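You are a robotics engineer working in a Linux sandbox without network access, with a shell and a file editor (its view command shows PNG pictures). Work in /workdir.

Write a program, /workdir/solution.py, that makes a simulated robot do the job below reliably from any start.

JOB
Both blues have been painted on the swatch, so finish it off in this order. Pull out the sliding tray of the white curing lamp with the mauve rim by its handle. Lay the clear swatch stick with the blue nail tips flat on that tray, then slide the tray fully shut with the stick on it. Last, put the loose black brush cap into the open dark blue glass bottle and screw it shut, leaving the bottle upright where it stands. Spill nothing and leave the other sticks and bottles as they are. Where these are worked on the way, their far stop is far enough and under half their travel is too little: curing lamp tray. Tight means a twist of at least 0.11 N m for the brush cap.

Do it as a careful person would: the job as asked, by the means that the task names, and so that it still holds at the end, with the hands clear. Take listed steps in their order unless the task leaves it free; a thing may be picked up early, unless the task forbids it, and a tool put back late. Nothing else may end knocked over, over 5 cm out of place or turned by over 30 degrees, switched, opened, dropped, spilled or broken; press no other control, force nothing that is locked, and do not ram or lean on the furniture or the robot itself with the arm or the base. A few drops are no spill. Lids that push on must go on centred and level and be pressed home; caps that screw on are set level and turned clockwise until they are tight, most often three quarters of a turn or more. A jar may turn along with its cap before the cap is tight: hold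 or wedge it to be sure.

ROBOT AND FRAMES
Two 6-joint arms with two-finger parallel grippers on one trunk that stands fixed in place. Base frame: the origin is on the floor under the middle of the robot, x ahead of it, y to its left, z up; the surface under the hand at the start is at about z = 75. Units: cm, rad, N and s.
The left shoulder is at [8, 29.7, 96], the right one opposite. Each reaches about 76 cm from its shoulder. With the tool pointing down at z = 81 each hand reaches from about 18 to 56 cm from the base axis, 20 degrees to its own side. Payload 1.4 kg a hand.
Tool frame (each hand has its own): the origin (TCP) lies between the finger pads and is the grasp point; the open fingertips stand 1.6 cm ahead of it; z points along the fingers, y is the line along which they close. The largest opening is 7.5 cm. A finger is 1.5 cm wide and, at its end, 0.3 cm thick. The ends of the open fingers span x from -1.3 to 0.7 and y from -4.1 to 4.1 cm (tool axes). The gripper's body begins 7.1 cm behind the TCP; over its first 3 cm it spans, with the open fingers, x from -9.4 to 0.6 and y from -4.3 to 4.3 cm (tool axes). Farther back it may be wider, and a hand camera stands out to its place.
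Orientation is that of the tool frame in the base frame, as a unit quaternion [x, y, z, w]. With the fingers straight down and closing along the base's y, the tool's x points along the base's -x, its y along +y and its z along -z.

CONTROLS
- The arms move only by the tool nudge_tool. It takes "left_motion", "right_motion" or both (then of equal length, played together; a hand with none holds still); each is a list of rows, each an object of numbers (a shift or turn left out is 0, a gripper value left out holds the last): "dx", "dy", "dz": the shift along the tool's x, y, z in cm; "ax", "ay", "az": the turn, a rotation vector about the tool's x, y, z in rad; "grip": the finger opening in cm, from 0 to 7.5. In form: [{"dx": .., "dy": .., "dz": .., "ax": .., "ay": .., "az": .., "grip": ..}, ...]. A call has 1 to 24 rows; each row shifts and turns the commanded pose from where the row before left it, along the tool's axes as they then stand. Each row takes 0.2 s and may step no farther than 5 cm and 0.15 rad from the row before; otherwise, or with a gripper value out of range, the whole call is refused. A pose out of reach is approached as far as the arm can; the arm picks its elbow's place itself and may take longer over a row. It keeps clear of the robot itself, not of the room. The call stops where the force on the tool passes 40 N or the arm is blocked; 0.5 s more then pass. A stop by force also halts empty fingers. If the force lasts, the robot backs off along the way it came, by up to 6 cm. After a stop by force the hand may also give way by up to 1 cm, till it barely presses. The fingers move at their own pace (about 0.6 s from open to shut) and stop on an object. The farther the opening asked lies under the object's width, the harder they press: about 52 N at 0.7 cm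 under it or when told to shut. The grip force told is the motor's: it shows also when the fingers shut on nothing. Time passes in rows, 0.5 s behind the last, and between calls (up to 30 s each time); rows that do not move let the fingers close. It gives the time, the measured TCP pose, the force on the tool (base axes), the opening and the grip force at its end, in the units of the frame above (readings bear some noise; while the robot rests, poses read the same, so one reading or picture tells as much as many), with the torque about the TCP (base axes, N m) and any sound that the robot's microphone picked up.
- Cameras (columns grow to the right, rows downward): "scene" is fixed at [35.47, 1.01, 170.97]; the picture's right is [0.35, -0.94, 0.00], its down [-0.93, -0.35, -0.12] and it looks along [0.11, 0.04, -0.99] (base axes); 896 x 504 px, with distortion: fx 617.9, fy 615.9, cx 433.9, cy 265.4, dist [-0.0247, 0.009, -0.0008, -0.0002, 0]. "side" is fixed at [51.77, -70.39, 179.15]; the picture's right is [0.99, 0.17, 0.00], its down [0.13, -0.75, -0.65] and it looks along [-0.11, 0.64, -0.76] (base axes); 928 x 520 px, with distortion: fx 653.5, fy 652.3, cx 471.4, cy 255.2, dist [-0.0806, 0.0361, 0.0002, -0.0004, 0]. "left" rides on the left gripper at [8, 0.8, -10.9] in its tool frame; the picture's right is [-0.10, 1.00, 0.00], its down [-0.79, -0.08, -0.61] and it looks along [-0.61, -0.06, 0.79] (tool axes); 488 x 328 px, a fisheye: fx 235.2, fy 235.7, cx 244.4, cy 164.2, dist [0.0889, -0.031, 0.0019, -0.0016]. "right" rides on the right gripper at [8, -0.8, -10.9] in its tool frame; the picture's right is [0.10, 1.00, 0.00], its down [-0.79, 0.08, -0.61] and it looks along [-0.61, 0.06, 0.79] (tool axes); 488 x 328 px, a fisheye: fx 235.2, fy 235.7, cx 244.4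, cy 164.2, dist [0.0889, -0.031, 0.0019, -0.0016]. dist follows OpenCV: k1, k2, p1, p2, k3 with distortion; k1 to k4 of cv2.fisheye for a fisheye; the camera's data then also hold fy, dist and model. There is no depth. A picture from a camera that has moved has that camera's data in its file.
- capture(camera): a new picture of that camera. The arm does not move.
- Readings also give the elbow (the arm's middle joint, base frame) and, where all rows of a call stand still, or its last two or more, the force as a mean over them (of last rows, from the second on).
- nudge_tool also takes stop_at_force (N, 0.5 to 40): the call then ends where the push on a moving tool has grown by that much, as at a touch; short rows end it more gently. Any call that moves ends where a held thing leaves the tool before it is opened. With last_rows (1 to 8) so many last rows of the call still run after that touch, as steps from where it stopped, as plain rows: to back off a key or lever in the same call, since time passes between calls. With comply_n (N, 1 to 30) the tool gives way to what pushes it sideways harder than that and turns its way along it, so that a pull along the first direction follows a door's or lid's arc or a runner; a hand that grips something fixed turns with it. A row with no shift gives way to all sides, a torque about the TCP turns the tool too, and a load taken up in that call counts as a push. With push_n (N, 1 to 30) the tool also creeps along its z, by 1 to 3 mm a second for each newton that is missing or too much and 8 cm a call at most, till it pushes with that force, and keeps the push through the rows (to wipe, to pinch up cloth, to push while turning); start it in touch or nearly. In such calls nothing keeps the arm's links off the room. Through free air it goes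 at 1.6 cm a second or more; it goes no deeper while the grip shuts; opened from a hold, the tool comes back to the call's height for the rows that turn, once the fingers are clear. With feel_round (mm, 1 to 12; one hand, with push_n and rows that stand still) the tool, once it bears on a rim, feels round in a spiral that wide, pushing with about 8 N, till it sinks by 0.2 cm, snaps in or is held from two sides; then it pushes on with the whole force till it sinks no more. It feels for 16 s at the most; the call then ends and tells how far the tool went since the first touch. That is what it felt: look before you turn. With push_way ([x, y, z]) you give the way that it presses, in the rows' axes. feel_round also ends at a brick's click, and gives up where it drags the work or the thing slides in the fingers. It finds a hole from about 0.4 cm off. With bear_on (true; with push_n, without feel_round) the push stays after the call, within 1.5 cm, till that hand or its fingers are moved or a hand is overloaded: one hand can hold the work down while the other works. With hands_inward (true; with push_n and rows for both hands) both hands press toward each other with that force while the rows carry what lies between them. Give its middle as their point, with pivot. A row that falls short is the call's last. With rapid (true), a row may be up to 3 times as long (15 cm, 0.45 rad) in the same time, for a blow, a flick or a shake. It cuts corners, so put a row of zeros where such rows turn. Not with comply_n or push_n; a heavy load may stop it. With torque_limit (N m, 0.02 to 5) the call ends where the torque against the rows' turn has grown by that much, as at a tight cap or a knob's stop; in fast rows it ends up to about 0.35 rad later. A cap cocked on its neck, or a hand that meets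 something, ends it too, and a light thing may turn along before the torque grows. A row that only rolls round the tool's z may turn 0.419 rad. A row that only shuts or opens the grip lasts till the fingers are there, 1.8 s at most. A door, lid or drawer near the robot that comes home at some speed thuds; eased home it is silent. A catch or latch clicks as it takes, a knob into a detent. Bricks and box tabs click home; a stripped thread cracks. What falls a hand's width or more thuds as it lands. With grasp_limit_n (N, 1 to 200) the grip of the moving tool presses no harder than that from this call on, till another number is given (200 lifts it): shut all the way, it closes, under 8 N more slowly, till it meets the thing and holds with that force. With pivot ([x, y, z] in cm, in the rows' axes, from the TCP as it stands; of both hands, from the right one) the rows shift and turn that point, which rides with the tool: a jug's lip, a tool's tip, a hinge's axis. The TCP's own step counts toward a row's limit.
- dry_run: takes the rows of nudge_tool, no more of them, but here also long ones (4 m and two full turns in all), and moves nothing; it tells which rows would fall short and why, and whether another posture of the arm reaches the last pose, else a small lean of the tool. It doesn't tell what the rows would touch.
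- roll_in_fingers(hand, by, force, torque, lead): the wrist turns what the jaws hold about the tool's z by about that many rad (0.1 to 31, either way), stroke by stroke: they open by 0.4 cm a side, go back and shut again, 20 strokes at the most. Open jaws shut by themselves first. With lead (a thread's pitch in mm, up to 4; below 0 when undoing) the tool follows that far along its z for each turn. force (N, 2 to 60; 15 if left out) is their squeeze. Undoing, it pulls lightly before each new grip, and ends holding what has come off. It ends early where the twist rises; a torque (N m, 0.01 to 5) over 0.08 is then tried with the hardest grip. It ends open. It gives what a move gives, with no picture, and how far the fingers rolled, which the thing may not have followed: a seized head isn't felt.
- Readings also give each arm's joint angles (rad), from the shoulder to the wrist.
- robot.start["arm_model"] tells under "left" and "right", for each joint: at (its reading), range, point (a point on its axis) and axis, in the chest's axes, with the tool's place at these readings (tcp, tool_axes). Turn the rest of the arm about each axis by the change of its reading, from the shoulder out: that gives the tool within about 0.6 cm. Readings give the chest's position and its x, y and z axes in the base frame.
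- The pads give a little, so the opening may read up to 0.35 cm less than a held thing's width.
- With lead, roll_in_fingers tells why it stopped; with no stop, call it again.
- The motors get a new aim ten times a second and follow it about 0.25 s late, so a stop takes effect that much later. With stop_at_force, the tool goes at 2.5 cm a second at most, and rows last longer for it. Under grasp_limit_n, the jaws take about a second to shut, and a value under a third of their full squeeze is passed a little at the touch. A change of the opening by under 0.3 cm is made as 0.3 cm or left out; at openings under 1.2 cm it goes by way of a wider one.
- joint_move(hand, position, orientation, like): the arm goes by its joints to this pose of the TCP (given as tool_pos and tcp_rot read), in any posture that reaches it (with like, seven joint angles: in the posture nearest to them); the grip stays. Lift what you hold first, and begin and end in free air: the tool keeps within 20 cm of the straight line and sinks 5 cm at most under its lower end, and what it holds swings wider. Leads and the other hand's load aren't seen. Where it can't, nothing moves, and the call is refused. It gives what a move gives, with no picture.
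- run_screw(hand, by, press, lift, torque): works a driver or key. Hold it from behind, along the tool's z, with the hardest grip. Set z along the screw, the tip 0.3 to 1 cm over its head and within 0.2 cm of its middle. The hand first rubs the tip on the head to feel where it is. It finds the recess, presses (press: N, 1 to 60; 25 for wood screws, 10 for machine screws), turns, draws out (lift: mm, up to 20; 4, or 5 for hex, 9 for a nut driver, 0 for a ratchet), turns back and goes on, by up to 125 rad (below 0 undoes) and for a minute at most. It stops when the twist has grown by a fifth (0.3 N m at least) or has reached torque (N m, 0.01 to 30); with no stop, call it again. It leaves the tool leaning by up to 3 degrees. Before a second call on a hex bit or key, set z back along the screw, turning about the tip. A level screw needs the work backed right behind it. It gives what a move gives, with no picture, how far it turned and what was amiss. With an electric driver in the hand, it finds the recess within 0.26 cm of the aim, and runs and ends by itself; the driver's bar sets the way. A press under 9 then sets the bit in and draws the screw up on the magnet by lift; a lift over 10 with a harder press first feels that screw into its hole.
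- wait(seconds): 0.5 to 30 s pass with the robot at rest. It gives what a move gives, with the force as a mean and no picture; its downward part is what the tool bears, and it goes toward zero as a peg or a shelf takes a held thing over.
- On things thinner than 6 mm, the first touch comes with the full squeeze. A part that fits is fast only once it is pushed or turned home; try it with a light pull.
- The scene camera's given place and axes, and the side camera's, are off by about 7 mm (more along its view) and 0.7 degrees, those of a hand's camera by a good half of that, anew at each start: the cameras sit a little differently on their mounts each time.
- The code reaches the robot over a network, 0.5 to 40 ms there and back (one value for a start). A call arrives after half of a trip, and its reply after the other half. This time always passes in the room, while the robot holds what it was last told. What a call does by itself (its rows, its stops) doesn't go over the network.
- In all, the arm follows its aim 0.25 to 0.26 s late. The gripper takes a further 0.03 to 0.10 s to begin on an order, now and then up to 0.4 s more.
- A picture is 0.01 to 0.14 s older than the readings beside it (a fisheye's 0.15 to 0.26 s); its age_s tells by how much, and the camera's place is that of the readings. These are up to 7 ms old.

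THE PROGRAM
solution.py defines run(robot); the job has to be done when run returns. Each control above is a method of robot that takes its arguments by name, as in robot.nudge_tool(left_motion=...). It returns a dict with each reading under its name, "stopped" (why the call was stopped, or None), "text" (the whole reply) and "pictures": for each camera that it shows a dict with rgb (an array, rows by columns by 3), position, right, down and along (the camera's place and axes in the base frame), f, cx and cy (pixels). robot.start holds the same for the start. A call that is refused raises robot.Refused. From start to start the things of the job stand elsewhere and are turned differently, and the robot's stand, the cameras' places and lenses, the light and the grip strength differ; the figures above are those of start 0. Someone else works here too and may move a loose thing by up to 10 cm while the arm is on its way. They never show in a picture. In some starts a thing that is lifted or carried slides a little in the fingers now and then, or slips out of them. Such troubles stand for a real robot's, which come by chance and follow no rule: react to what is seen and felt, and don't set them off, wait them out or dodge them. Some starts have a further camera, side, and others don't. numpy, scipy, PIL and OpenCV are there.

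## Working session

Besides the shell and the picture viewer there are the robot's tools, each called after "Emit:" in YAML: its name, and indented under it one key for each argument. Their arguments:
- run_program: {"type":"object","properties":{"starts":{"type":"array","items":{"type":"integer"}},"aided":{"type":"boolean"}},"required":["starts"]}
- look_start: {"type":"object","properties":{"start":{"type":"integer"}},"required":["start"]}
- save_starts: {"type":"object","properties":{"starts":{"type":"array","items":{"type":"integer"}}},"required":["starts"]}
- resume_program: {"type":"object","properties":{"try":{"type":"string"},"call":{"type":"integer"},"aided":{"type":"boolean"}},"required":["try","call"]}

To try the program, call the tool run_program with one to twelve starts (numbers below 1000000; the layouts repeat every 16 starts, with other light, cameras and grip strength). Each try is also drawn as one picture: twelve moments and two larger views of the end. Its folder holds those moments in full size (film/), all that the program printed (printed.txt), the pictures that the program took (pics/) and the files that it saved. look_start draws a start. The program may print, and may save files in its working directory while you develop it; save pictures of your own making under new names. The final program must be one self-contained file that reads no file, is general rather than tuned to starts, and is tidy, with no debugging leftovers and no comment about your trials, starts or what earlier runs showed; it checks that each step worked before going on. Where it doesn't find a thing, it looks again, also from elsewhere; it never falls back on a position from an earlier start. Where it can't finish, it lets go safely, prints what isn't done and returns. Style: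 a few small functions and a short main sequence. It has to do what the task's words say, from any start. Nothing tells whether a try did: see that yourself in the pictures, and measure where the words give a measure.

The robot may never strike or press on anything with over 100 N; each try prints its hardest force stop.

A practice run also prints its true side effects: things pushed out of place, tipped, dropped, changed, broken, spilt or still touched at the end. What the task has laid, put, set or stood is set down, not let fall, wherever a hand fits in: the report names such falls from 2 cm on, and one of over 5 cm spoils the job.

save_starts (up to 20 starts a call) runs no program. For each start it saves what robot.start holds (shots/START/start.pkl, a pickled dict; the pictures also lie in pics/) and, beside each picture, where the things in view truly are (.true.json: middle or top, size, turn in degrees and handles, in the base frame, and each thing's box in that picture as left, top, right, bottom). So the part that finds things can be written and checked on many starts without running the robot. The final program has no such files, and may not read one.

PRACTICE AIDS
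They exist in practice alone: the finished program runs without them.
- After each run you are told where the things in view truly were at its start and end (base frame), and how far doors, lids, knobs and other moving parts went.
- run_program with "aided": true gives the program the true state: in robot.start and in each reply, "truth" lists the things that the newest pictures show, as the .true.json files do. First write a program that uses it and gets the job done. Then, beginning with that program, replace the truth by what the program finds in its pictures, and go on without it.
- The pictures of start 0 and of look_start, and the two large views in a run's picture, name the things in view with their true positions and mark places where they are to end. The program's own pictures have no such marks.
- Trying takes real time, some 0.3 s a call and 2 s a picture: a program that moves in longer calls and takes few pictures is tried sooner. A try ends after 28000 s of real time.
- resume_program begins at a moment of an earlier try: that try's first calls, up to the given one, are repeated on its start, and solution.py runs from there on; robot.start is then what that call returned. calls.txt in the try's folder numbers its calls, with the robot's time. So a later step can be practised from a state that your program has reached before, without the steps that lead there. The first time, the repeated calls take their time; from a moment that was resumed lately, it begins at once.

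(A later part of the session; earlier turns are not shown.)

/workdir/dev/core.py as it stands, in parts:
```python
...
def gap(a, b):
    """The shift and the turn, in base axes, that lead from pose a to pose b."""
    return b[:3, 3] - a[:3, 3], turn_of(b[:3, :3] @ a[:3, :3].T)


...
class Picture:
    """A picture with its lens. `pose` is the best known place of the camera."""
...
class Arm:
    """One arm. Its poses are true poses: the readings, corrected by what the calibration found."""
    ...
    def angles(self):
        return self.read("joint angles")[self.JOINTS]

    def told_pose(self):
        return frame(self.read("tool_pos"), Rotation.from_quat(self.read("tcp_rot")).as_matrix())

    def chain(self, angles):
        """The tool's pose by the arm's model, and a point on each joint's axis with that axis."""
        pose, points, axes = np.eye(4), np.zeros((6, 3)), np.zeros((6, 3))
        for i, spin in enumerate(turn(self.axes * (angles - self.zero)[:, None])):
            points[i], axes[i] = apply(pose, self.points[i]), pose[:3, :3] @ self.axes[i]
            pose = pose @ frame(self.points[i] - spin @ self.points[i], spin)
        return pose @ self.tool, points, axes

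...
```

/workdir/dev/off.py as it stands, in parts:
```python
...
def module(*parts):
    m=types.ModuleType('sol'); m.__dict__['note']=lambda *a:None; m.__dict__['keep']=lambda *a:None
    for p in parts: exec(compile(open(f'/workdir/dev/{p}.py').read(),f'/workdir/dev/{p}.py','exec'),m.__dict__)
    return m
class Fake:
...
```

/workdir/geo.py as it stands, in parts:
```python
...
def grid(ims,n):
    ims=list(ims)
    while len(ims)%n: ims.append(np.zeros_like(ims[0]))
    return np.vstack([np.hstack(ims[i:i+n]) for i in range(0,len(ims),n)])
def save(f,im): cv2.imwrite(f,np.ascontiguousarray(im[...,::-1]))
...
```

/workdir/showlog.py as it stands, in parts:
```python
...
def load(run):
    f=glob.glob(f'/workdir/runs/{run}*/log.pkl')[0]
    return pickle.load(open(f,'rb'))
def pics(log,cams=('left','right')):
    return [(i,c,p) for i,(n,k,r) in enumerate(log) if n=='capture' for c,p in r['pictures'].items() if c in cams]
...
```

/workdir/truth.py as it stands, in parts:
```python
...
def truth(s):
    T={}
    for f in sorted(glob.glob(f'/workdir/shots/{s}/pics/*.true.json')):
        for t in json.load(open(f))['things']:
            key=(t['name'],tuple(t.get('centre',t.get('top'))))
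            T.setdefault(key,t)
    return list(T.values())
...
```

```bash
cd /workdir && cat dev/calib.py dev/debug.py dev/off.py dev/e3.py dev/e4.py geo.py showlog.py truth.py
```

```text
# ---------------------------------------------------------------- calibration

SURVEY = {"right": [(34, -10, 89, -25, -30), (50, -5, 93, 15, 22), (39, -16, 93, 90, 10),
                    (35, -7, 91, 22, 32), (35, -21, 89, -80, 10), (36, -4, 90, -72, -40)],
          "left": [(34, 14, 92, 90, -42), (38, 10, 90, 35, 34), (55, 14, 93, -14, 20),
                   (33, -5, 90, 14, 0), (36, 14, 93, -65, 35), (34, 15, 90, -60, -15)]}
FINGERTIP = np.array([0.4, 0.2, 1.6])      # the corner that a hand camera sees, its y counted from the pad


def texture(rgb, blur):
    lab = cv2.cvtColor(np.float32(rgb) / 255, cv2.COLOR_RGB2Lab)
    return cv2.GaussianBlur(lab, (0, 0), blur) - cv2.GaussianBlur(lab, (0, 0), 4 * blur)


def peak(scores):
    """The best place in a map of match scores, from its middle, with a matrix that weighs a miss. None if there is none."""
    _, best, _, (u, v) = cv2.minMaxLoc(scores)
    if best < 0.6 or min(u, v) == 0 or max(u, v) == len(scores) - 1:
        return None
    near = scores[v - 1:v + 2, u - 1:u + 2].astype(float)
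    mixed = (near[0, 2] + near[2, 0] - near[0, 0] - near[2, 2]) / 4
    curve = np.array([[2 * best - near[1, 0] - near[1, 2], mixed], [mixed, 2 * best - near[0, 1] - near[2, 1]]])
    sharp, ways = np.linalg.eigh(curve)
    if sharp[0] <= 1e-6:
        return None
    offset = np.linalg.solve(curve, [near[1, 2] - near[1, 0], near[2, 1] - near[0, 1]]) / 2
    sharp[sharp < 0.15 * sharp[1]] = 0
    return np.array([u, v]) - len(scores) // 2 + np.clip(offset, -1, 1), (ways * np.sqrt(sharp / (1.03 - best))).T


def tie_points(picture, other, half, search, blur):
    """Patches of the table top that a hand's picture shares with another picture."""
    height, width = picture.clear.shape
    pixels = np.dstack(np.meshgrid(np.arange(width), np.arange(height))).astype(float)
    table = picture.hit(picture.rays(pixels), TABLE)
    usable = (other.sample(other.clear, table) * picture.clear > 0.99) & (table[..., 0] > 20)
    usable &= np.linalg.norm(table - picture.pose[:3, 3], axis=-1) < 55
    expected, reach = texture(other.sample(other.rgb, table), blur), half + search
    seen = cv2.copyMakeBorder(texture(picture.rgb, blur), *[reach] * 4, cv2.BORDER_CONSTANT)
    ties = []
    for v in range(half, height - half, half + 2):
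        for u in range(half, width - half, half + 2):
            patch = np.s_[v - half:v + half + 1, u - half:u + half + 1]
            if usable[patch].all() and expected[patch].std() > 0.25:
                found = peak(cv2.matchTemplate(seen[v:v + 2 * reach + 1, u:u + 2 * reach + 1], expected[patch], cv2.TM_CCOEFF_NORMED))
                if found:
                    ties.append((table[v, u], pixels[v, u] + found[0], found[1] * 2 * blur))
    if len(ties) < 8:
        return None
    points, found, weights = map(np.array, zip(*ties))
    return picture, other, (points - other.pose[:3, 3]) @ other.pose[:3, :3], found, weights


def find_fingers(arm, pictures):
    """Mask the open fingers in a hand's pictures; give their tips in the tool frame and in the pictures."""
    light = np.percentile([picture.rgb.mean(2) for picture in pictures], 60, axis=0).astype(np.float32)
    tips = FINGERTIP * [[1, -1, 1], [1, 1, 1]] + np.outer([-0.5, 0.5], [0, arm.read("opening"), 0])
    pixels = []
    for u, v in pictures[0].project(apply(pictures[0].pose @ np.linalg.inv(arm.camera()), tips)).astype(int):
        window = cv2.resize(light[v - 25:v + 25, u - 25:u + 25], None, fx=4, fy=4, interpolation=cv2.INTER_CUBIC)
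        limit = (np.median(window[:40]) + np.percentile(window, 4)) / 2
        _, parts, stats, _ = cv2.connectedComponentsWithStats(np.uint8(window < limit))
        rows, columns = np.nonzero(parts == 1 + stats[1:, 4].argmax())
        pixels.append(np.array([columns[rows < rows.min() + 8].mean(), rows.min()]) / 4 + [u - 25.4, v - 25.4])
    for picture in pictures:
        picture.clear = cv2.erode(np.float32(light > 0.55 * np.median(light[:120])), np.ones((7, 7)))
    return tips, np.array(pixels)


def calibrate(arms, scene, shots):
    """Find the arms' joint offsets and all cameras' places from how their pictures fit together on the table top.

    Gives the share of the hands' pictures that agree with the result.
    """
    own = [[shot for shot in shots if shot.arm is arm] for arm in arms]
    fingers = [find_fingers(arm, pictures) for arm, pictures in zip(arms, own)]
    pairs = [(shot, scene) for shot in shots] + [pair for pictures in own for pair in zip(pictures, pictures[-1:] + pictures)]
    pairs += list(zip(*own))
    spread = np.r_[Arm.SPREAD, Arm.SPREAD, 0.7, 0.7, 1.2, [0.012] * 3]

    def misses(errors, ties):
        arms[0].error, arms[1].error, mount = np.split(errors * spread, [12, 24])
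        scene.pose = scene.told @ frame(mount[:3], turn(mount[3:]))
        for shot in shots:
            shot.pose = shot.arm.true_pose(shot.angles, shot.way) @ shot.arm.camera()
        return [np.einsum("nij,nj->ni", weights, picture.project(other.hit(rays, TABLE)) - found)
                for picture, other, rays, found, weights in ties]

    def cost(errors, ties, scale):
        miss = np.vstack(misses(errors, ties))
        size = np.linalg.norm(miss, axis=1, keepdims=True) / scale + 1e-9
        tips = [pictures[0].project(apply(pictures[0].pose @ np.linalg.inv(arm.camera()), points)) - pixels
                for arm, pictures, (points, pixels) in zip(arms, own, fingers)]
        return np.r_[(0.3 * miss * np.sqrt(np.log1p(size ** 2)) / size).ravel(), 2 * np.ravel(tips), errors]

    errors = np.zeros(30)
    for half, search, blur, scales in ((20, 32, 2.0, (20, 6)), (14, 12, 1.5, (3,)), (10, 4, 1.2, (1,))):
        ties = [tie for pair in pairs if (tie := tie_points(*pair, half, search, blur))]
        if not ties:
            return 0.0
        for scale in scales:
            errors = least_squares(cost, errors, args=(ties, scale), max_nfev=12, ftol=1e-4, diff_step=None).x
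    agreeing = [(np.linalg.norm(miss, axis=1) < 1.5).sum() for miss in misses(errors, ties)]
    return np.mean([sum(count for count, tie in zip(agreeing, ties) if shot in tie[:2]) > 40 for shot in shots])


# ---- development only
import pickle as _pickle, time as _time, traceback as _tb
np.set_printoptions(precision=2, suppress=True, linewidth=170)
class _Spy:
    def __init__(s, robot):
        s._r = robot; s.start = robot.start; s.Refused = robot.Refused; s.log = [('start', {}, robot.start)]; s.out = open('notes.txt', 'w')
    def __getattr__(s, name):
        def call(**k):
            r = getattr(s._r, name)(**k); s.log.append((name, k, r))
            if r.get('stopped'): note('STOP', name, r['stopped'])
            for key in r:
                if 'sound' in key or 'heard' in key or 'short' in key: note(key, r[key])
            return r
        return call
_spy = None
def note(*a):
    if _spy: print(len(_spy.log) - 1, *a, file=_spy.out, flush=True)
def keep(name, value):
    if _spy: _spy.log[-1][2].setdefault('kept', {})[name] = value
def truth(name, k=0):
    for n, _, r in _spy.log[::-1]:
        T = sorted([t for t in r.get('truth', []) if t['name'] == name], key=lambda t: t.get('centre', [0])[0])
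        if T and (name != 'brush cap' or T[0]['centre'][0] < 52): return T[k]
_run = run
_look = Arm.look
def _kept_look(self):
    p = _look(self); keep('pose', p.pose); keep('tool', self.pose()); keep('state', (self.angles(), self.way, self.error)); return p
Arm.look = _kept_look
def run(robot):
    global _spy
    _spy = _Spy(robot)
    try: _run(_spy)
    except Exception: _tb.print_exc()
    finally: _pickle.dump(_spy.log, open('log.pkl', 'wb'))
import sys,pickle,types,glob; sys.path.insert(0,'/workdir')
import numpy as np
np.set_printoptions(precision=2,suppress=True,linewidth=170)
def module(*parts):
    m=types.ModuleType('sol'); m.__dict__['note']=lambda *a:None; m.__dict__['keep']=lambda *a:None
    for p in parts: exec(compile(open(f'/workdir/dev/{p}.py').read(),f'/workdir/dev/{p}.py','exec'),m.__dict__)
    return m
class Fake:
    def __init__(s,start): s.start=start
def run(robot):
    arms=[Arm(robot,s) for s in('right','left')]
    park=lambda a:a.swing(a.posture(tool_pose([28,42*np.sign(a.points[0,1]),100])))
    for a in arms: park(a)
    scene=Picture(robot.capture(camera='scene')['pictures']['scene']); shots=[]
    for a in arms:
        for *p,yaw,pitch in SURVEY[a.side]:
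            a.swing(a.posture(tool_pose(p,yaw,pitch))); shots.append(a.look()); note('miss',np.degrees(a.aim-a.angles()),gap(a.pose(),a.true_pose(a.aim))[0])
        park(a)
    t=_time.process_time(); note(calibrate(arms,scene,shots),_time.process_time()-t)
    for a in arms: note(np.degrees(a.error[:6]),a.error[6:9],np.degrees(a.error[9:]))
    a=arms[0]; rng=np.random.default_rng(0)
    for mode in(0,1,2):
      for trial in range(4):
        T=tool_pose([rng.uniform(32,42),rng.uniform(-20,-5),88],rng.uniform(-80,-40),rng.uniform(-45,20)); a.swing(a.posture(T)); E=[]
        for i in range(6):
            E.append(np.linalg.norm(gap(a.pose(),T)[0])*10)
            e=a.aim-a.angles()
            if mode==0: c=a.command+e
            elif mode==1: c=a.command+1.7*e
            else:
                way=np.clip(a.way+e/.004,-1,1); c=a.command+e+.6*a.FRICTION*(way-a.way); a.way=way
            rows=a.rows([c]); a.command=c; a.nudge(rows)
        note('settle',mode,np.array(E),np.degrees(a.aim-a.angles()))
def run(robot):
    a=Arm(robot,'right'); rng=np.random.default_rng(0)
    T=tool_pose([38,-12,90],-60,-45); a.swing(a.posture(T)); p0=T[:3,3]
    def show(t): note(t,np.degrees(a.angles()-q0),(a.read('tool_pos')-p0)*10,a.read('force'))
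    q0=a.aim.copy(); show('arrive')
    for i in range(3):
        a.reply=robot.wait(seconds=.5); show('wait')
    for i in range(2):
        a.nudge([{'dx':0.}]); show('zero')
    for j in(1,2):
        for s in[1]*6+[-1]*9:
            c=a.command+np.eye(6)[j]*s*np.radians(.25); rows=a.rows([c]); a.command=c; a.nudge(rows); show(f'j{j} {np.degrees(c-q0)[j]:.2f}')
    for mode in range(4):
      for trial in range(5):
        T=tool_pose([rng.uniform(32,42),rng.uniform(-20,-5),88],rng.uniform(-80,-50),rng.uniform(-45,0)); a.swing(a.posture(T)); E=[]
        for i in range(7):
            d=gap(a.chain(a.aim)[0],a.told_pose())[0]; E.append(np.linalg.norm(d)*10)
            e=a.aim-a.angles()
            if mode==0: cs=[a.command+.5*e]
            elif mode==1: cs=[a.command+.8*e]*3
            else:
                c=a.command+.8*e; amp=a.FRICTION*(1.5 if mode==2 else 2.5)
                cs=[c+amp*k for k in(1,-.8,.6,-.4,.2,0)]
            rows=a.rows(cs); a.command=cs[-1]; a.nudge(rows)
        note('settle',mode,np.array(E),np.degrees(a.aim-a.angles()))
import numpy as np,cv2
def project(pic,P):
    P=np.atleast_2d(np.asarray(P,float))
    R=np.array([pic['right'],pic['down'],pic['along']])
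    c=(P-pic['position'])@R.T
    x,y=c[:,0]/c[:,2],c[:,1]/c[:,2]
    d=pic['dist']
    if pic['model']=='fisheye':
        r=np.hypot(c[:,0],c[:,1])+1e-12; th=np.arctan2(r,c[:,2]); t2=th*th
        td=th*(1+d[0]*t2+d[1]*t2**2+d[2]*t2**3+d[3]*t2**4)
        x,y=c[:,0]/r*td,c[:,1]/r*td
    else:
        r2=x*x+y*y; k=1+d[0]*r2+d[1]*r2**2+d[4]*r2**3
        x,y=x*k+2*d[2]*x*y+d[3]*(r2+2*x*x), y*k+d[2]*(r2+2*y*y)+2*d[3]*x*y
    return np.stack([pic['f']*x+pic['cx'],pic['fy']*y+pic['cy']],1)
def crop(pic,P,h,scale):
    u,v=project(pic,P)[0]
    M=np.array([[scale,0,h*scale-u*scale],[0,scale,h*scale-v*scale]])
    return cv2.warpAffine(pic['rgb'],M,(int(2*h*scale),int(2*h*scale)),flags=cv2.INTER_CUBIC)
def gamma(im,g=0.6): return (255*(im/255.)**g).astype(np.uint8)
def grid(ims,n):
    ims=list(ims)
    while len(ims)%n: ims.append(np.zeros_like(ims[0]))
    return np.vstack([np.hstack(ims[i:i+n]) for i in range(0,len(ims),n)])
def save(f,im): cv2.imwrite(f,np.ascontiguousarray(im[...,::-1]))
def ortho(pic,x0,x1,y0,y1,res,z=75.05):
    xs=np.arange(x1,x0,-res); ys=np.arange(y1,y0,-res)
    X,Y=np.meshgrid(xs,ys,indexing='ij'); P=np.stack([X,Y,np.full_like(X,z)],-1).reshape(-1,3)
    uv=project(pic,P).reshape(len(xs),len(ys),2).astype(np.float32)
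    return cv2.remap(pic['rgb'],uv[...,0],uv[...,1],cv2.INTER_CUBIC)
def rays(pic,uv):
    uv=np.asarray(uv,np.float64).reshape(-1,1,2); K=np.array([[pic['f'],0,pic['cx']],[0,pic['fy'],pic['cy']],[0,0,1]]); d=np.array(pic['dist'],float)
    if pic['model']=='fisheye':
        xy=(uv[:,0]-K[:2,2])/np.diag(K)[:2]; td=np.linalg.norm(xy,axis=1)+1e-9
        T=np.linspace(0,1.5,600); D=T*(1+d[0]*T**2+d[1]*T**4+d[2]*T**6+d[3]*T**8); D=np.maximum.accumulate(D)
        th=np.interp(td,D,T); c=np.c_[xy/td[:,None]*np.sin(th)[:,None],np.cos(th)]
    else:
        c=np.c_[cv2.undistortPoints(uv,K,d)[:,0],np.ones(len(uv))]; c/=np.linalg.norm(c,axis=1)[:,None]
    return c@np.array([pic['right'],pic['down'],pic['along']])
def hit(pic,uv,z):
    r=rays(pic,uv); t=(z-pic['position'][2])/np.minimum(r[:,2],-1e-3)
    return pic['position']+r*t[:,None]
import sys,pickle,glob
from geo import *
def load(run):
    f=glob.glob(f'/workdir/runs/{run}*/log.pkl')[0]
    return pickle.load(open(f,'rb'))
def pics(log,cams=('left','right')):
    return [(i,c,p) for i,(n,k,r) in enumerate(log) if n=='capture' for c,p in r['pictures'].items() if c in cams]
def label(im,t):
    im=im.copy(); cv2.putText(im,str(t),(5,20),0,.6,(255,255,0),2); return im
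if __name__=='__main__':
    log=load(sys.argv[1]); cams=sys.argv[2].split(','); sc=float(sys.argv[3]); n=int(sys.argv[4])
    P=pics(log,cams)
    if len(sys.argv)>5: P=eval('P['+sys.argv[5]+']')
    sz=P[0][2]['rgb'].shape
    save('/tmp/a.png',grid([label(cv2.resize(p['rgb'],(int(sz[1]*sc),int(sz[0]*sc)),interpolation=cv2.INTER_CUBIC),f'{i} {c}') for i,c,p in P],n))
import json,glob,pickle,numpy as np
def truth(s):
    T={}
    for f in sorted(glob.glob(f'/workdir/shots/{s}/pics/*.true.json')):
        for t in json.load(open(f))['things']:
            key=(t['name'],tuple(t.get('centre',t.get('top'))))
            T.setdefault(key,t)
    return list(T.values())
def start(s): return pickle.load(open(f'/workdir/shots/{s}/start.pkl','rb'))
```

View /workdir/start0/pics/000_scene.png

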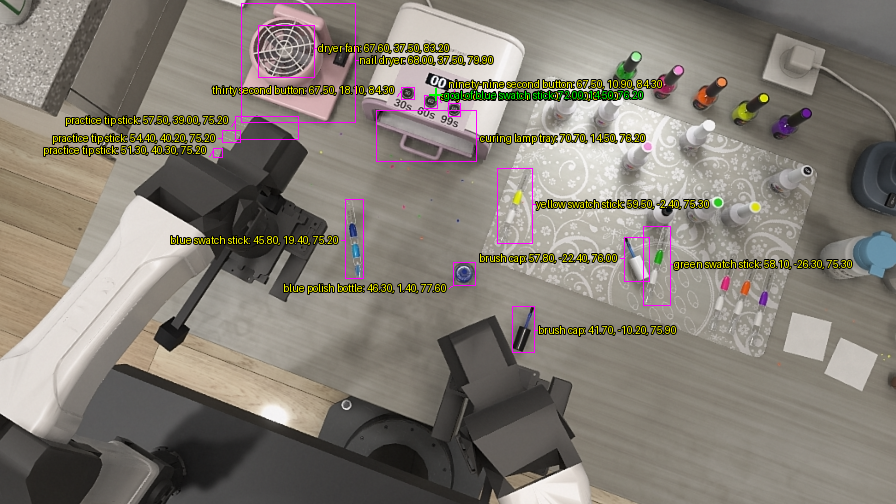

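```bash
cd /workdir && python3 -c "
from truth import *
for t in truth(0): print({k:v for k,v in t.items() if k not in ('box',)})
"; python3 showlog.py 006_start0 left,right 0.8 4; ls runs/006_start0 runs/006_start0/*| head -50
```

```text
{'name': 'curing lamp tray', 'centre': [70.7, 14.5, 76.2], 'handles': [[61.8, 14.5, 76.5]], 'moves': 'slides', 'axis': [-1.0, 0.0, 0.0], 'now': 0.0, 'shut_open': [0.0, 12.5]}
{'name': 'blue swatch stick', 'centre': [45.8, 19.4, 75.2], 'size': [12.6, 1.2, 0.4], 'yaw': -151.0, 'tilt': 0, 'foot_top_z': [75.0, 75.4]}
{'name': 'curing lamp bed', 'top': [72.0, 14.5, 76.2], 'size': [15.0, 14.4], 'yaw': -90.0}
{'name': 'blue polish bottle', 'centre': [46.3, 1.4, 77.6], 'size': [3.3, 3.3, 5.2], 'yaw': -166.0, 'tilt': 0, 'foot_top_z': [75.0, 80.2]}
{'name': 'brush cap', 'centre': [41.7, -10.2, 75.9], 'size': [1.9, 1.9, 7.0], 'yaw': -90.0, 'tilt': 91, 'foot_top_z': [74.7, 77.1]}
{'name': 'practice tip stick', 'centre': [51.3, 40.3, 75.2], 'size': [10.6, 1.2, 0.4], 'yaw': -90.0, 'tilt': 0, 'foot_top_z': [75.0, 75.4]}
{'name': 'practice tip stick', 'centre': [54.4, 40.2, 75.2], 'size': [10.6, 1.2, 0.4], 'yaw': -92.0, 'tilt': 0, 'foot_top_z': [75.0, 75.4]}
{'name': 'practice tip stick', 'centre': [57.5, 39.0, 75.2], 'size': [10.6, 1.2, 0.4], 'yaw': -89.0, 'tilt': 0, 'foot_top_z': [75.0, 75.4]}
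{'name': 'thirty second button', 'centre': [67.5, 18.1, 84.3], 'handles': [[67.5, 18.1, 84.5]], 'moves': 'slides', 'axis': [0.0, 0.0, -1.0], 'now': -0.0, 'shut_open': [0.0, 0.2]}
{'name': 'sixty second button', 'centre': [67.5, 14.5, 84.3], 'handles': [[67.5, 14.5, 84.5]], 'moves': 'slides', 'axis': [0.0, 0.0, -1.0], 'now': -0.0, 'shut_open': [0.0, 0.2]}
{'name': 'dryer fan', 'centre': [67.6, 37.5, 83.2], 'moves': 'turns', 'axis': [0.0, 0.0, 1.0], 'pivot': [67.6, 37.5, 83.2], 'now': -0.0, 'shut_open': [0.0, 360.0]}
{'name': 'ninety-nine second button', 'centre': [67.5, 10.9, 84.3], 'handles': [[67.5, 10.9, 84.5]], 'moves': 'slides', 'axis': [0.0, 0.0, -1.0], 'now': -0.0, 'shut_open': [0.0, 0.2]}
{'name': 'yellow swatch stick', 'centre': [59.5, -2.4, 75.3], 'size': [12.6, 1.2, 0.4], 'yaw': 179.0, 'tilt': 0, 'foot_top_z': [75.1, 75.5]}
{'name': 'nail dryer', 'centre': [68.0, 37.5, 79.9], 'size': [15.0, 12.5, 9.8], 'yaw': -90.0, 'tilt': 0, 'foot_top_z': [75.0, 84.8]}
{'name': 'brush cap', 'centre': [57.8, -22.4, 76.0], 'size': [1.9, 1.9, 7.0], 'yaw': -47.0, 'tilt': 91, 'foot_top_z': [74.8, 77.3]}
{'name': 'green swatch stick', 'centre': [58.1, -26.3, 75.3], 'size': [12.6, 1.2, 0.4], 'yaw': -177.0, 'tilt': 0, 'foot_top_z': [75.1, 75.5]}
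runs/006_start0/calls.txt
runs/006_start0/film.png
runs/006_start0/log.pkl
runs/006_start0/notes.txt
runs/006_start0/printed.txt
runs/006_start0/solution.py

runs/006_start0:
calls.txt
film
film.png
log.pkl
notes.txt
pics
printed.txt
solution.py

runs/006_start0/film:
00_0s.png
01_6s.png
02_23s.png
03_43s.png
04_57s.png
05_69s.png
06_96s.png
07_107s.png
08_119s.png
09_140s.png
10_156s.png
11_167s.png

runs/006_start0/pics:
000_left.json
000_left.png
000_right.json
000_right.png
000_scene.json
000_scene.png
000_side.json
000_side.png
004_scene.json
004_scene.png
006_right.json
006_right.png
009_right.json
009_right.png
011_right.json
011_right.png
014_right.json
014_right.png
```

View /tmp/a.png

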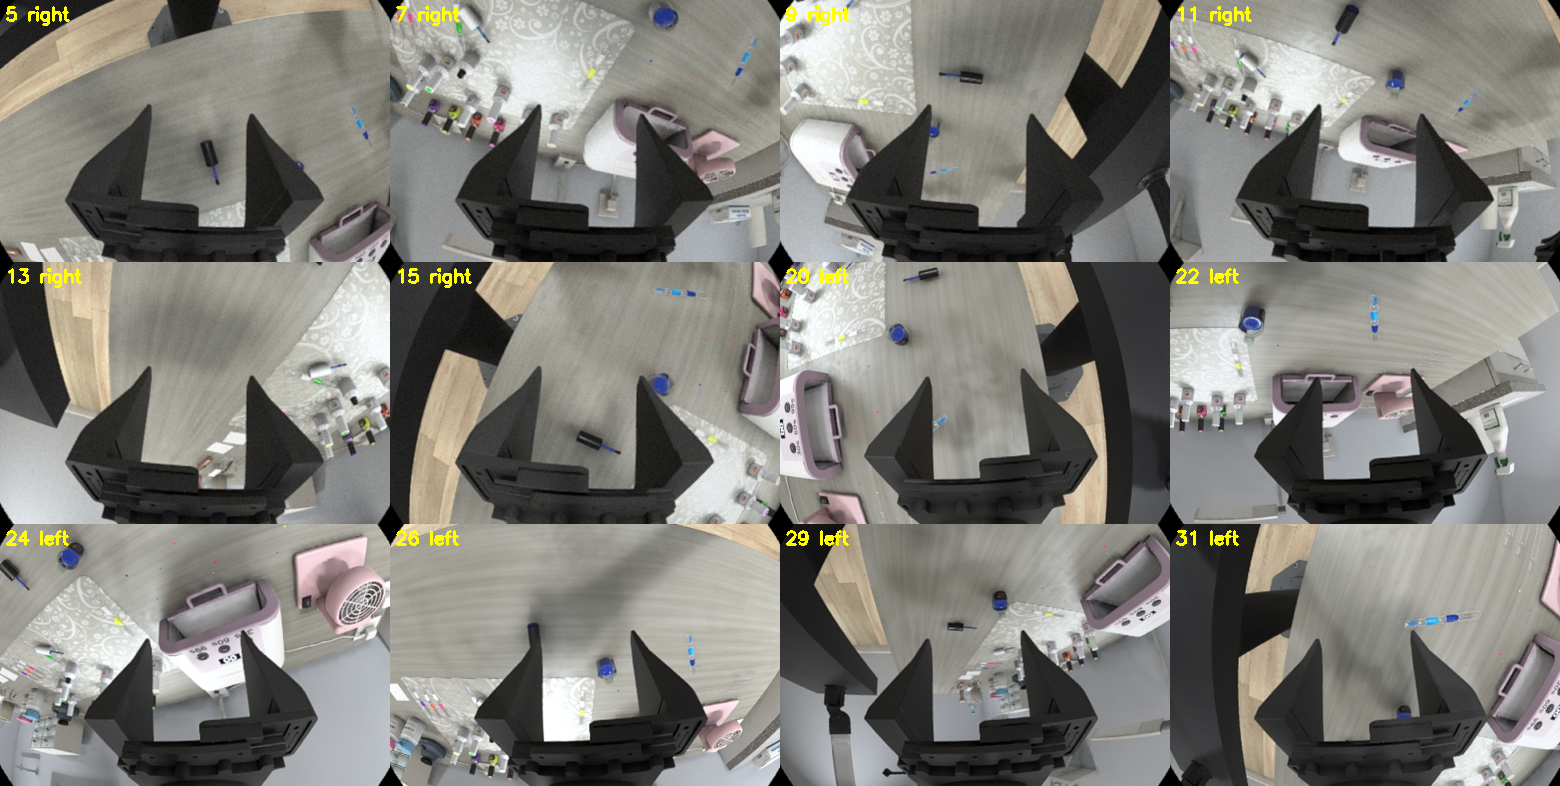

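```bash
cd /workdir && python3 -c "
from showlog import *
from dev.off import *
log=load('007_start0')
m=module('core'); a=m.Arm(Fake(log[0][2]),'right')
for n,k,r in log[1:12]:
    a.reply=r
    print(n,r['right_tool_pos'],r['right_tcp_rot'],r['right_joint angles'], m.gap(a.chain(a.angles())[0],a.told_pose())[0]*10, np.degrees(m.gap(a.chain(a.angles())[0],a.told_pose())[1]))
print(log[1][2].keys()); print(log[1][2]['text'])
log=load('006_start0')
for i,c,p in pics(log)[:6]:
    a=m.Arm(Fake(log[0][2]),c); a.reply=log[i][2]
    g=m.gap(a.told_pose()@a.mount,m.Picture(p).told); print(p['position'],p['along'],g[0]*10,np.degrees(g[1]), m.gap(a.chain(a.angles())[0],a.told_pose())[0]*10)
"
```

```text
nudge_tool [38.17, -11.98, 90.18] [0.462, 0.801, 0.194, -0.328] [0.129, 0.716, 0.0, 1.506, 1.278, 0.86, 1.038] [ 0.3   0.32 -0.12] [-0.01  0.01 -0.16]
wait [38.23, -12.01, 90.14] [0.461, 0.801, 0.194, -0.328] [0.129, 0.719, 0.0, 1.504, 1.278, 0.86, 1.038] [ 0.57 -0.02  0.15] [ 0.04 -0.07 -0.07]
wait [38.24, -12.01, 90.14] [0.461, 0.801, 0.194, -0.328] [0.129, 0.719, 0.0, 1.504, 1.278, 0.86, 1.038] [ 0.67 -0.02  0.15] [ 0.04 -0.07 -0.07]
wait [38.24, -12.02, 90.14] [0.461, 0.801, 0.194, -0.328] [0.127, 0.719, 0.0, 1.504, 1.278, 0.86, 1.038] [0.31 0.52 0.15] [ 0.04 -0.07  0.05]
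nudge_tool [38.24, -12.02, 90.14] [0.461, 0.801, 0.194, -0.328] [0.127, 0.719, 0.0, 1.504, 1.278, 0.86, 1.038] [0.31 0.52 0.15] [ 0.04 -0.07  0.05]
nudge_tool [38.25, -12.02, 90.14] [0.461, 0.801, 0.194, -0.328] [0.127, 0.719, 0.0, 1.504, 1.278, 0.86, 1.038] [0.41 0.52 0.15] [ 0.04 -0.07  0.05]
nudge_tool [38.25, -12.01, 90.14] [0.461, 0.801, 0.194, -0.328] [0.127, 0.719, 0.0, 1.504, 1.278, 0.86, 1.038] [0.41 0.62 0.15] [ 0.04 -0.07  0.05]
nudge_tool [38.19, -12.01, 89.9] [0.463, 0.799, 0.191, -0.332] [0.129, 0.728, 0.0, 1.503, 1.279, 0.86, 1.04] [ 0.53 -0.01  0.42] [ 0.05 -0.   -0.08]
nudge_tool [38.2, -12.01, 89.86] [0.463, 0.799, 0.191, -0.333] [0.127, 0.73, 0.0, 1.503, 1.279, 0.859, 1.04] [0.35 0.54 0.54] [ 0.06 -0.03  0.08]
nudge_tool [38.24, -11.99, 89.76] [0.463, 0.799, 0.191, -0.332] [0.127, 0.731, 0.0, 1.503, 1.276, 0.859, 1.04] [0.35 0.69 0.11] [-0.   -0.01  0.06]
nudge_tool [38.2, -12.01, 89.57] [0.464, 0.798, 0.189, -0.335] [0.127, 0.738, 0.0, 1.503, 1.276, 0.859, 1.042] [0.32 0.51 0.47] [ 0.05 -0.04  0.14]
dict_keys(['stopped', 'text', 'time', 'left_tool_pos', 'left_tcp_rot', 'left_force', 'left_wrist_torque', 'left_opening', 'left_grasp_force', 'left_joint angles', 'left_elbow', 'right_tool_pos', 'right_tcp_rot', 'right_force', 'right_wrist_torque', 'right_opening', 'right_grasp_force', 'right_joint angles', 'right_elbow', "right joints allow a turn about the tool's z of", 'chest position', 'chest axes', 'truth', 'pictures'])
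time: 3.8
left_tool_pos: [34.74, 25.1, 95.95]
left_tcp_rot: [0.006, 1.0, 0.003, 0.007]
left_force: [0.2, 0.5, -0.1]
left_wrist_torque: [0.01, 0.02, 0.02]
left_opening: 7.52
left_grasp_force: 0.1
left_joint angles: [0.154, 0.232, 0.0, 1.646, 1.251, 1.58, 0.14]
left_elbow: [14.0, 28.8, 121.7]
right_tool_pos: [38.17, -11.98, 90.18]
right_tcp_rot: [0.462, 0.801, 0.194, -0.328]
right_force: [-7.0, -0.5, 0.7]
right_wrist_torque: [-0.05, -0.06, 0.06]
right_opening: 7.52
right_grasp_force: 0.0
right_joint angles: [0.129, 0.716, 0.0, 1.506, 1.278, 0.86, 1.038]
right_elbow: [25.2, -27.51, 115.91]
right joints allow a turn about the tool's z of: [0.873, -3.142]
chest position: [-0.01, -0.01, 95.99]
chest axes: [[1.0, 0.0, 0.0], [0.0, 1.0, 0.0], [0.0, 0.0, 1.0]]Traceback (most recent call last):
  File "<string>", line 13, in <module>
    g=m.gap(a.told_pose()@a.mount,m.Picture(p).told); print(p['position'],p['along'],g[0]*10,np.degrees(g[1]), m.gap(a.chain(a.angles())[0],a.told_pose())[0]*10)
            ~~~~~~~~~~~^^
  File "/workdir/dev/core.py", line 137, in told_pose
    return frame(self.read("tool_pos"), Rotation.from_quat(self.read("tcp_rot")).as_matrix())
                 ~~~~~~~~~^^^^^^^^^^^^
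  File "/workdir/dev/core.py", line 131, in read
    return np.array(self.reply[f"{self.side}_{name}"], float)
                    ~~~~~~~~~~^^^^^^^^^^^^^^^^^^^^^^^
KeyError: 'right_tool_pos'
```

```bash
cd /workdir && python3 -c "
from truth import *
for s in range(16):
    T=truth(s); g=lambda n:sorted([t for t in T if t['name']==n],key=lambda t:t['centre'][0])
    f=lambda n:(g(n)[0]['centre'][:2],g(n)[0].get('yaw')) if g(n) else None
    print(s,g('curing lamp tray')[0]['handles'][0][:2] if g('curing lamp tray') else None,f('blue swatch stick'),f('blue polish bottle'),f('brush cap'))
N={}
for s in range(36):
    T=truth(s); h=[t for t in T if t['name']=='curing lamp tray']
    if not h: continue
    h=np.array(h[0]['handles'][0])
    for t in T:
        if 'centre' in t and t['name'] not in('blue swatch stick','blue polish bottle'): N.setdefault(t['name'],set()).add(tuple((np.array(t['centre'])-h*[1,1,0]).round(0)))
for n,v in N.items(): print(n,[tuple(map(int,x)) for x in sorted(v)][:6])
"; python3 -c "
from showlog import *
log=load('006_start0')
for i,c,p in pics(log)[:2]: print(p['position'],p['along'],p['right'], log[i][2].keys(), p.keys())
P=pics(log)
im=[cv2.resize(P[1][2]['rgb'][90:220,230:400],None,fx=4.5,fy=4.5,interpolation=cv2.INTER_CUBIC),cv2.resize(P[8][2]['rgb'][40:170,190:360],None,fx=4.5,fy=4.5,interpolation=cv2.INTER_CUBIC)]
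save('/tmp/a.png',grid(im,2))
"
```

```text
0 [61.8, 14.5] ([45.8, 19.4], -151.0) ([46.3, 1.4], -166.0) ([41.7, -10.2], -90.0)
1 [61.8, 4.5] ([30.8, 6.5], -102.0) ([32.0, -10.4], -91.0) ([41.7, -20.2], -90.0)
2 [61.8, 9.5] ([32.1, 6.1], -165.0) ([43.3, -6.2], 44.0) ([41.7, -15.2], -90.0)
3 [61.8, 14.5] ([35.1, 25.3], -42.0) ([39.4, -16.6], -28.0) ([41.7, -10.2], -90.0)
4 [61.8, 9.5] ([34.0, 10.5], 149.0) ([31.8, -7.5], 12.0) ([41.7, -15.2], -90.0)
5 [61.8, 4.5] ([28.2, 13.2], 93.0) ([31.5, -14.3], -42.0) ([41.7, -20.2], -90.0)
6 [61.8, 14.5] ([35.9, 24.7], 13.0) ([39.3, -1.8], -28.0) ([41.7, -10.2], -90.0)
7 [61.8, 9.5] ([38.2, 20.4], -88.0) ([36.6, -9.5], 46.0) ([41.7, -15.2], -90.0)
8 [56.8, 9.5] ([25.8, 4.0], -41.0) ([32.8, -10.2], -151.0) ([36.7, -15.2], -90.0)
9 [56.8, 9.5] ([23.9, 11.5], 34.0) ([35.9, -10.5], -10.0) ([36.7, -15.2], -90.0)
10 [61.8, 4.5] ([47.0, 8.5], -5.0) ([38.9, -9.5], -126.0) ([41.7, -20.2], -90.0)
11 [56.8, 4.5] ([38.9, 11.0], 16.0) ([30.9, -24.7], -100.0) ([36.7, -20.2], -90.0)
12 [61.8, 9.5] ([46.4, 11.6], 104.0) ([35.9, -4.1], -83.0) ([41.7, -15.2], -90.0)
13 [61.8, 9.5] ([44.6, 18.4], 121.0) ([37.5, -18.3], 55.0) ([41.7, -15.2], -90.0)
14 [61.8, 9.5] ([27.3, 14.4], 125.0) ([40.8, -3.5], 19.0) ([41.7, -15.2], -90.0)
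15 [56.8, 9.5] ([39.5, 5.4], 152.0) ([42.4, -20.7], -96.0) ([36.7, -15.2], -90.0)
curing lamp tray [(9, 0, 76)]
brush cap [(-20, -25, 76), (-4, -37, 76), (6, -44, 79), (11, -32, 79)]
practice tip stick [(-10, 26, 75), (-7, 26, 75), (-4, 24, 75)]
thirty second button [(6, 4, 84)]
sixty second button [(6, 0, 84)]
dryer fan [(6, 23, 83)]
ninety-nine second button [(6, -4, 84)]
yellow swatch stick [(-2, -17, 75)]
nail dryer [(6, 23, 80)]
green swatch stick [(-4, -41, 75)]
blue gel bottle [(4, -38, 78)]
spray bottle [(0, 62, 100)]
flowered work mat [(4, -38, 75)]
gel curing lamp [(11, 0, 80)]
spray bottle trigger [(3, 64, 110)]
microfibre cloth [(-3, 78, 87)]
pink swatch stick [(-4, -52, 75)]
dryer switch [(11, 17, 77)]
[ 32.25 -10.09 102.85] [ 0.1478 -0.0013 -0.989 ] [0.345  0.9373 0.0503] dict_keys(['stopped', 'text', 'taken', 'truth', 'pictures', 'kept']) dict_keys(['position', 'right', 'down', 'along', 'f', 'cx', 'cy', 'fy', 'dist', 'model', 'age_s', 'rgb'])
[ 39.3   -8.74 100.3 ] [ 0.8209  0.2805 -0.4974] [-0.3407  0.9397 -0.0324] dict_keys(['stopped', 'text', 'taken', 'truth', 'pictures', 'kept']) dict_keys(['position', 'right', 'down', 'along', 'f', 'cx', 'cy', 'fy', 'dist', 'model', 'age_s', 'rgb'])
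```

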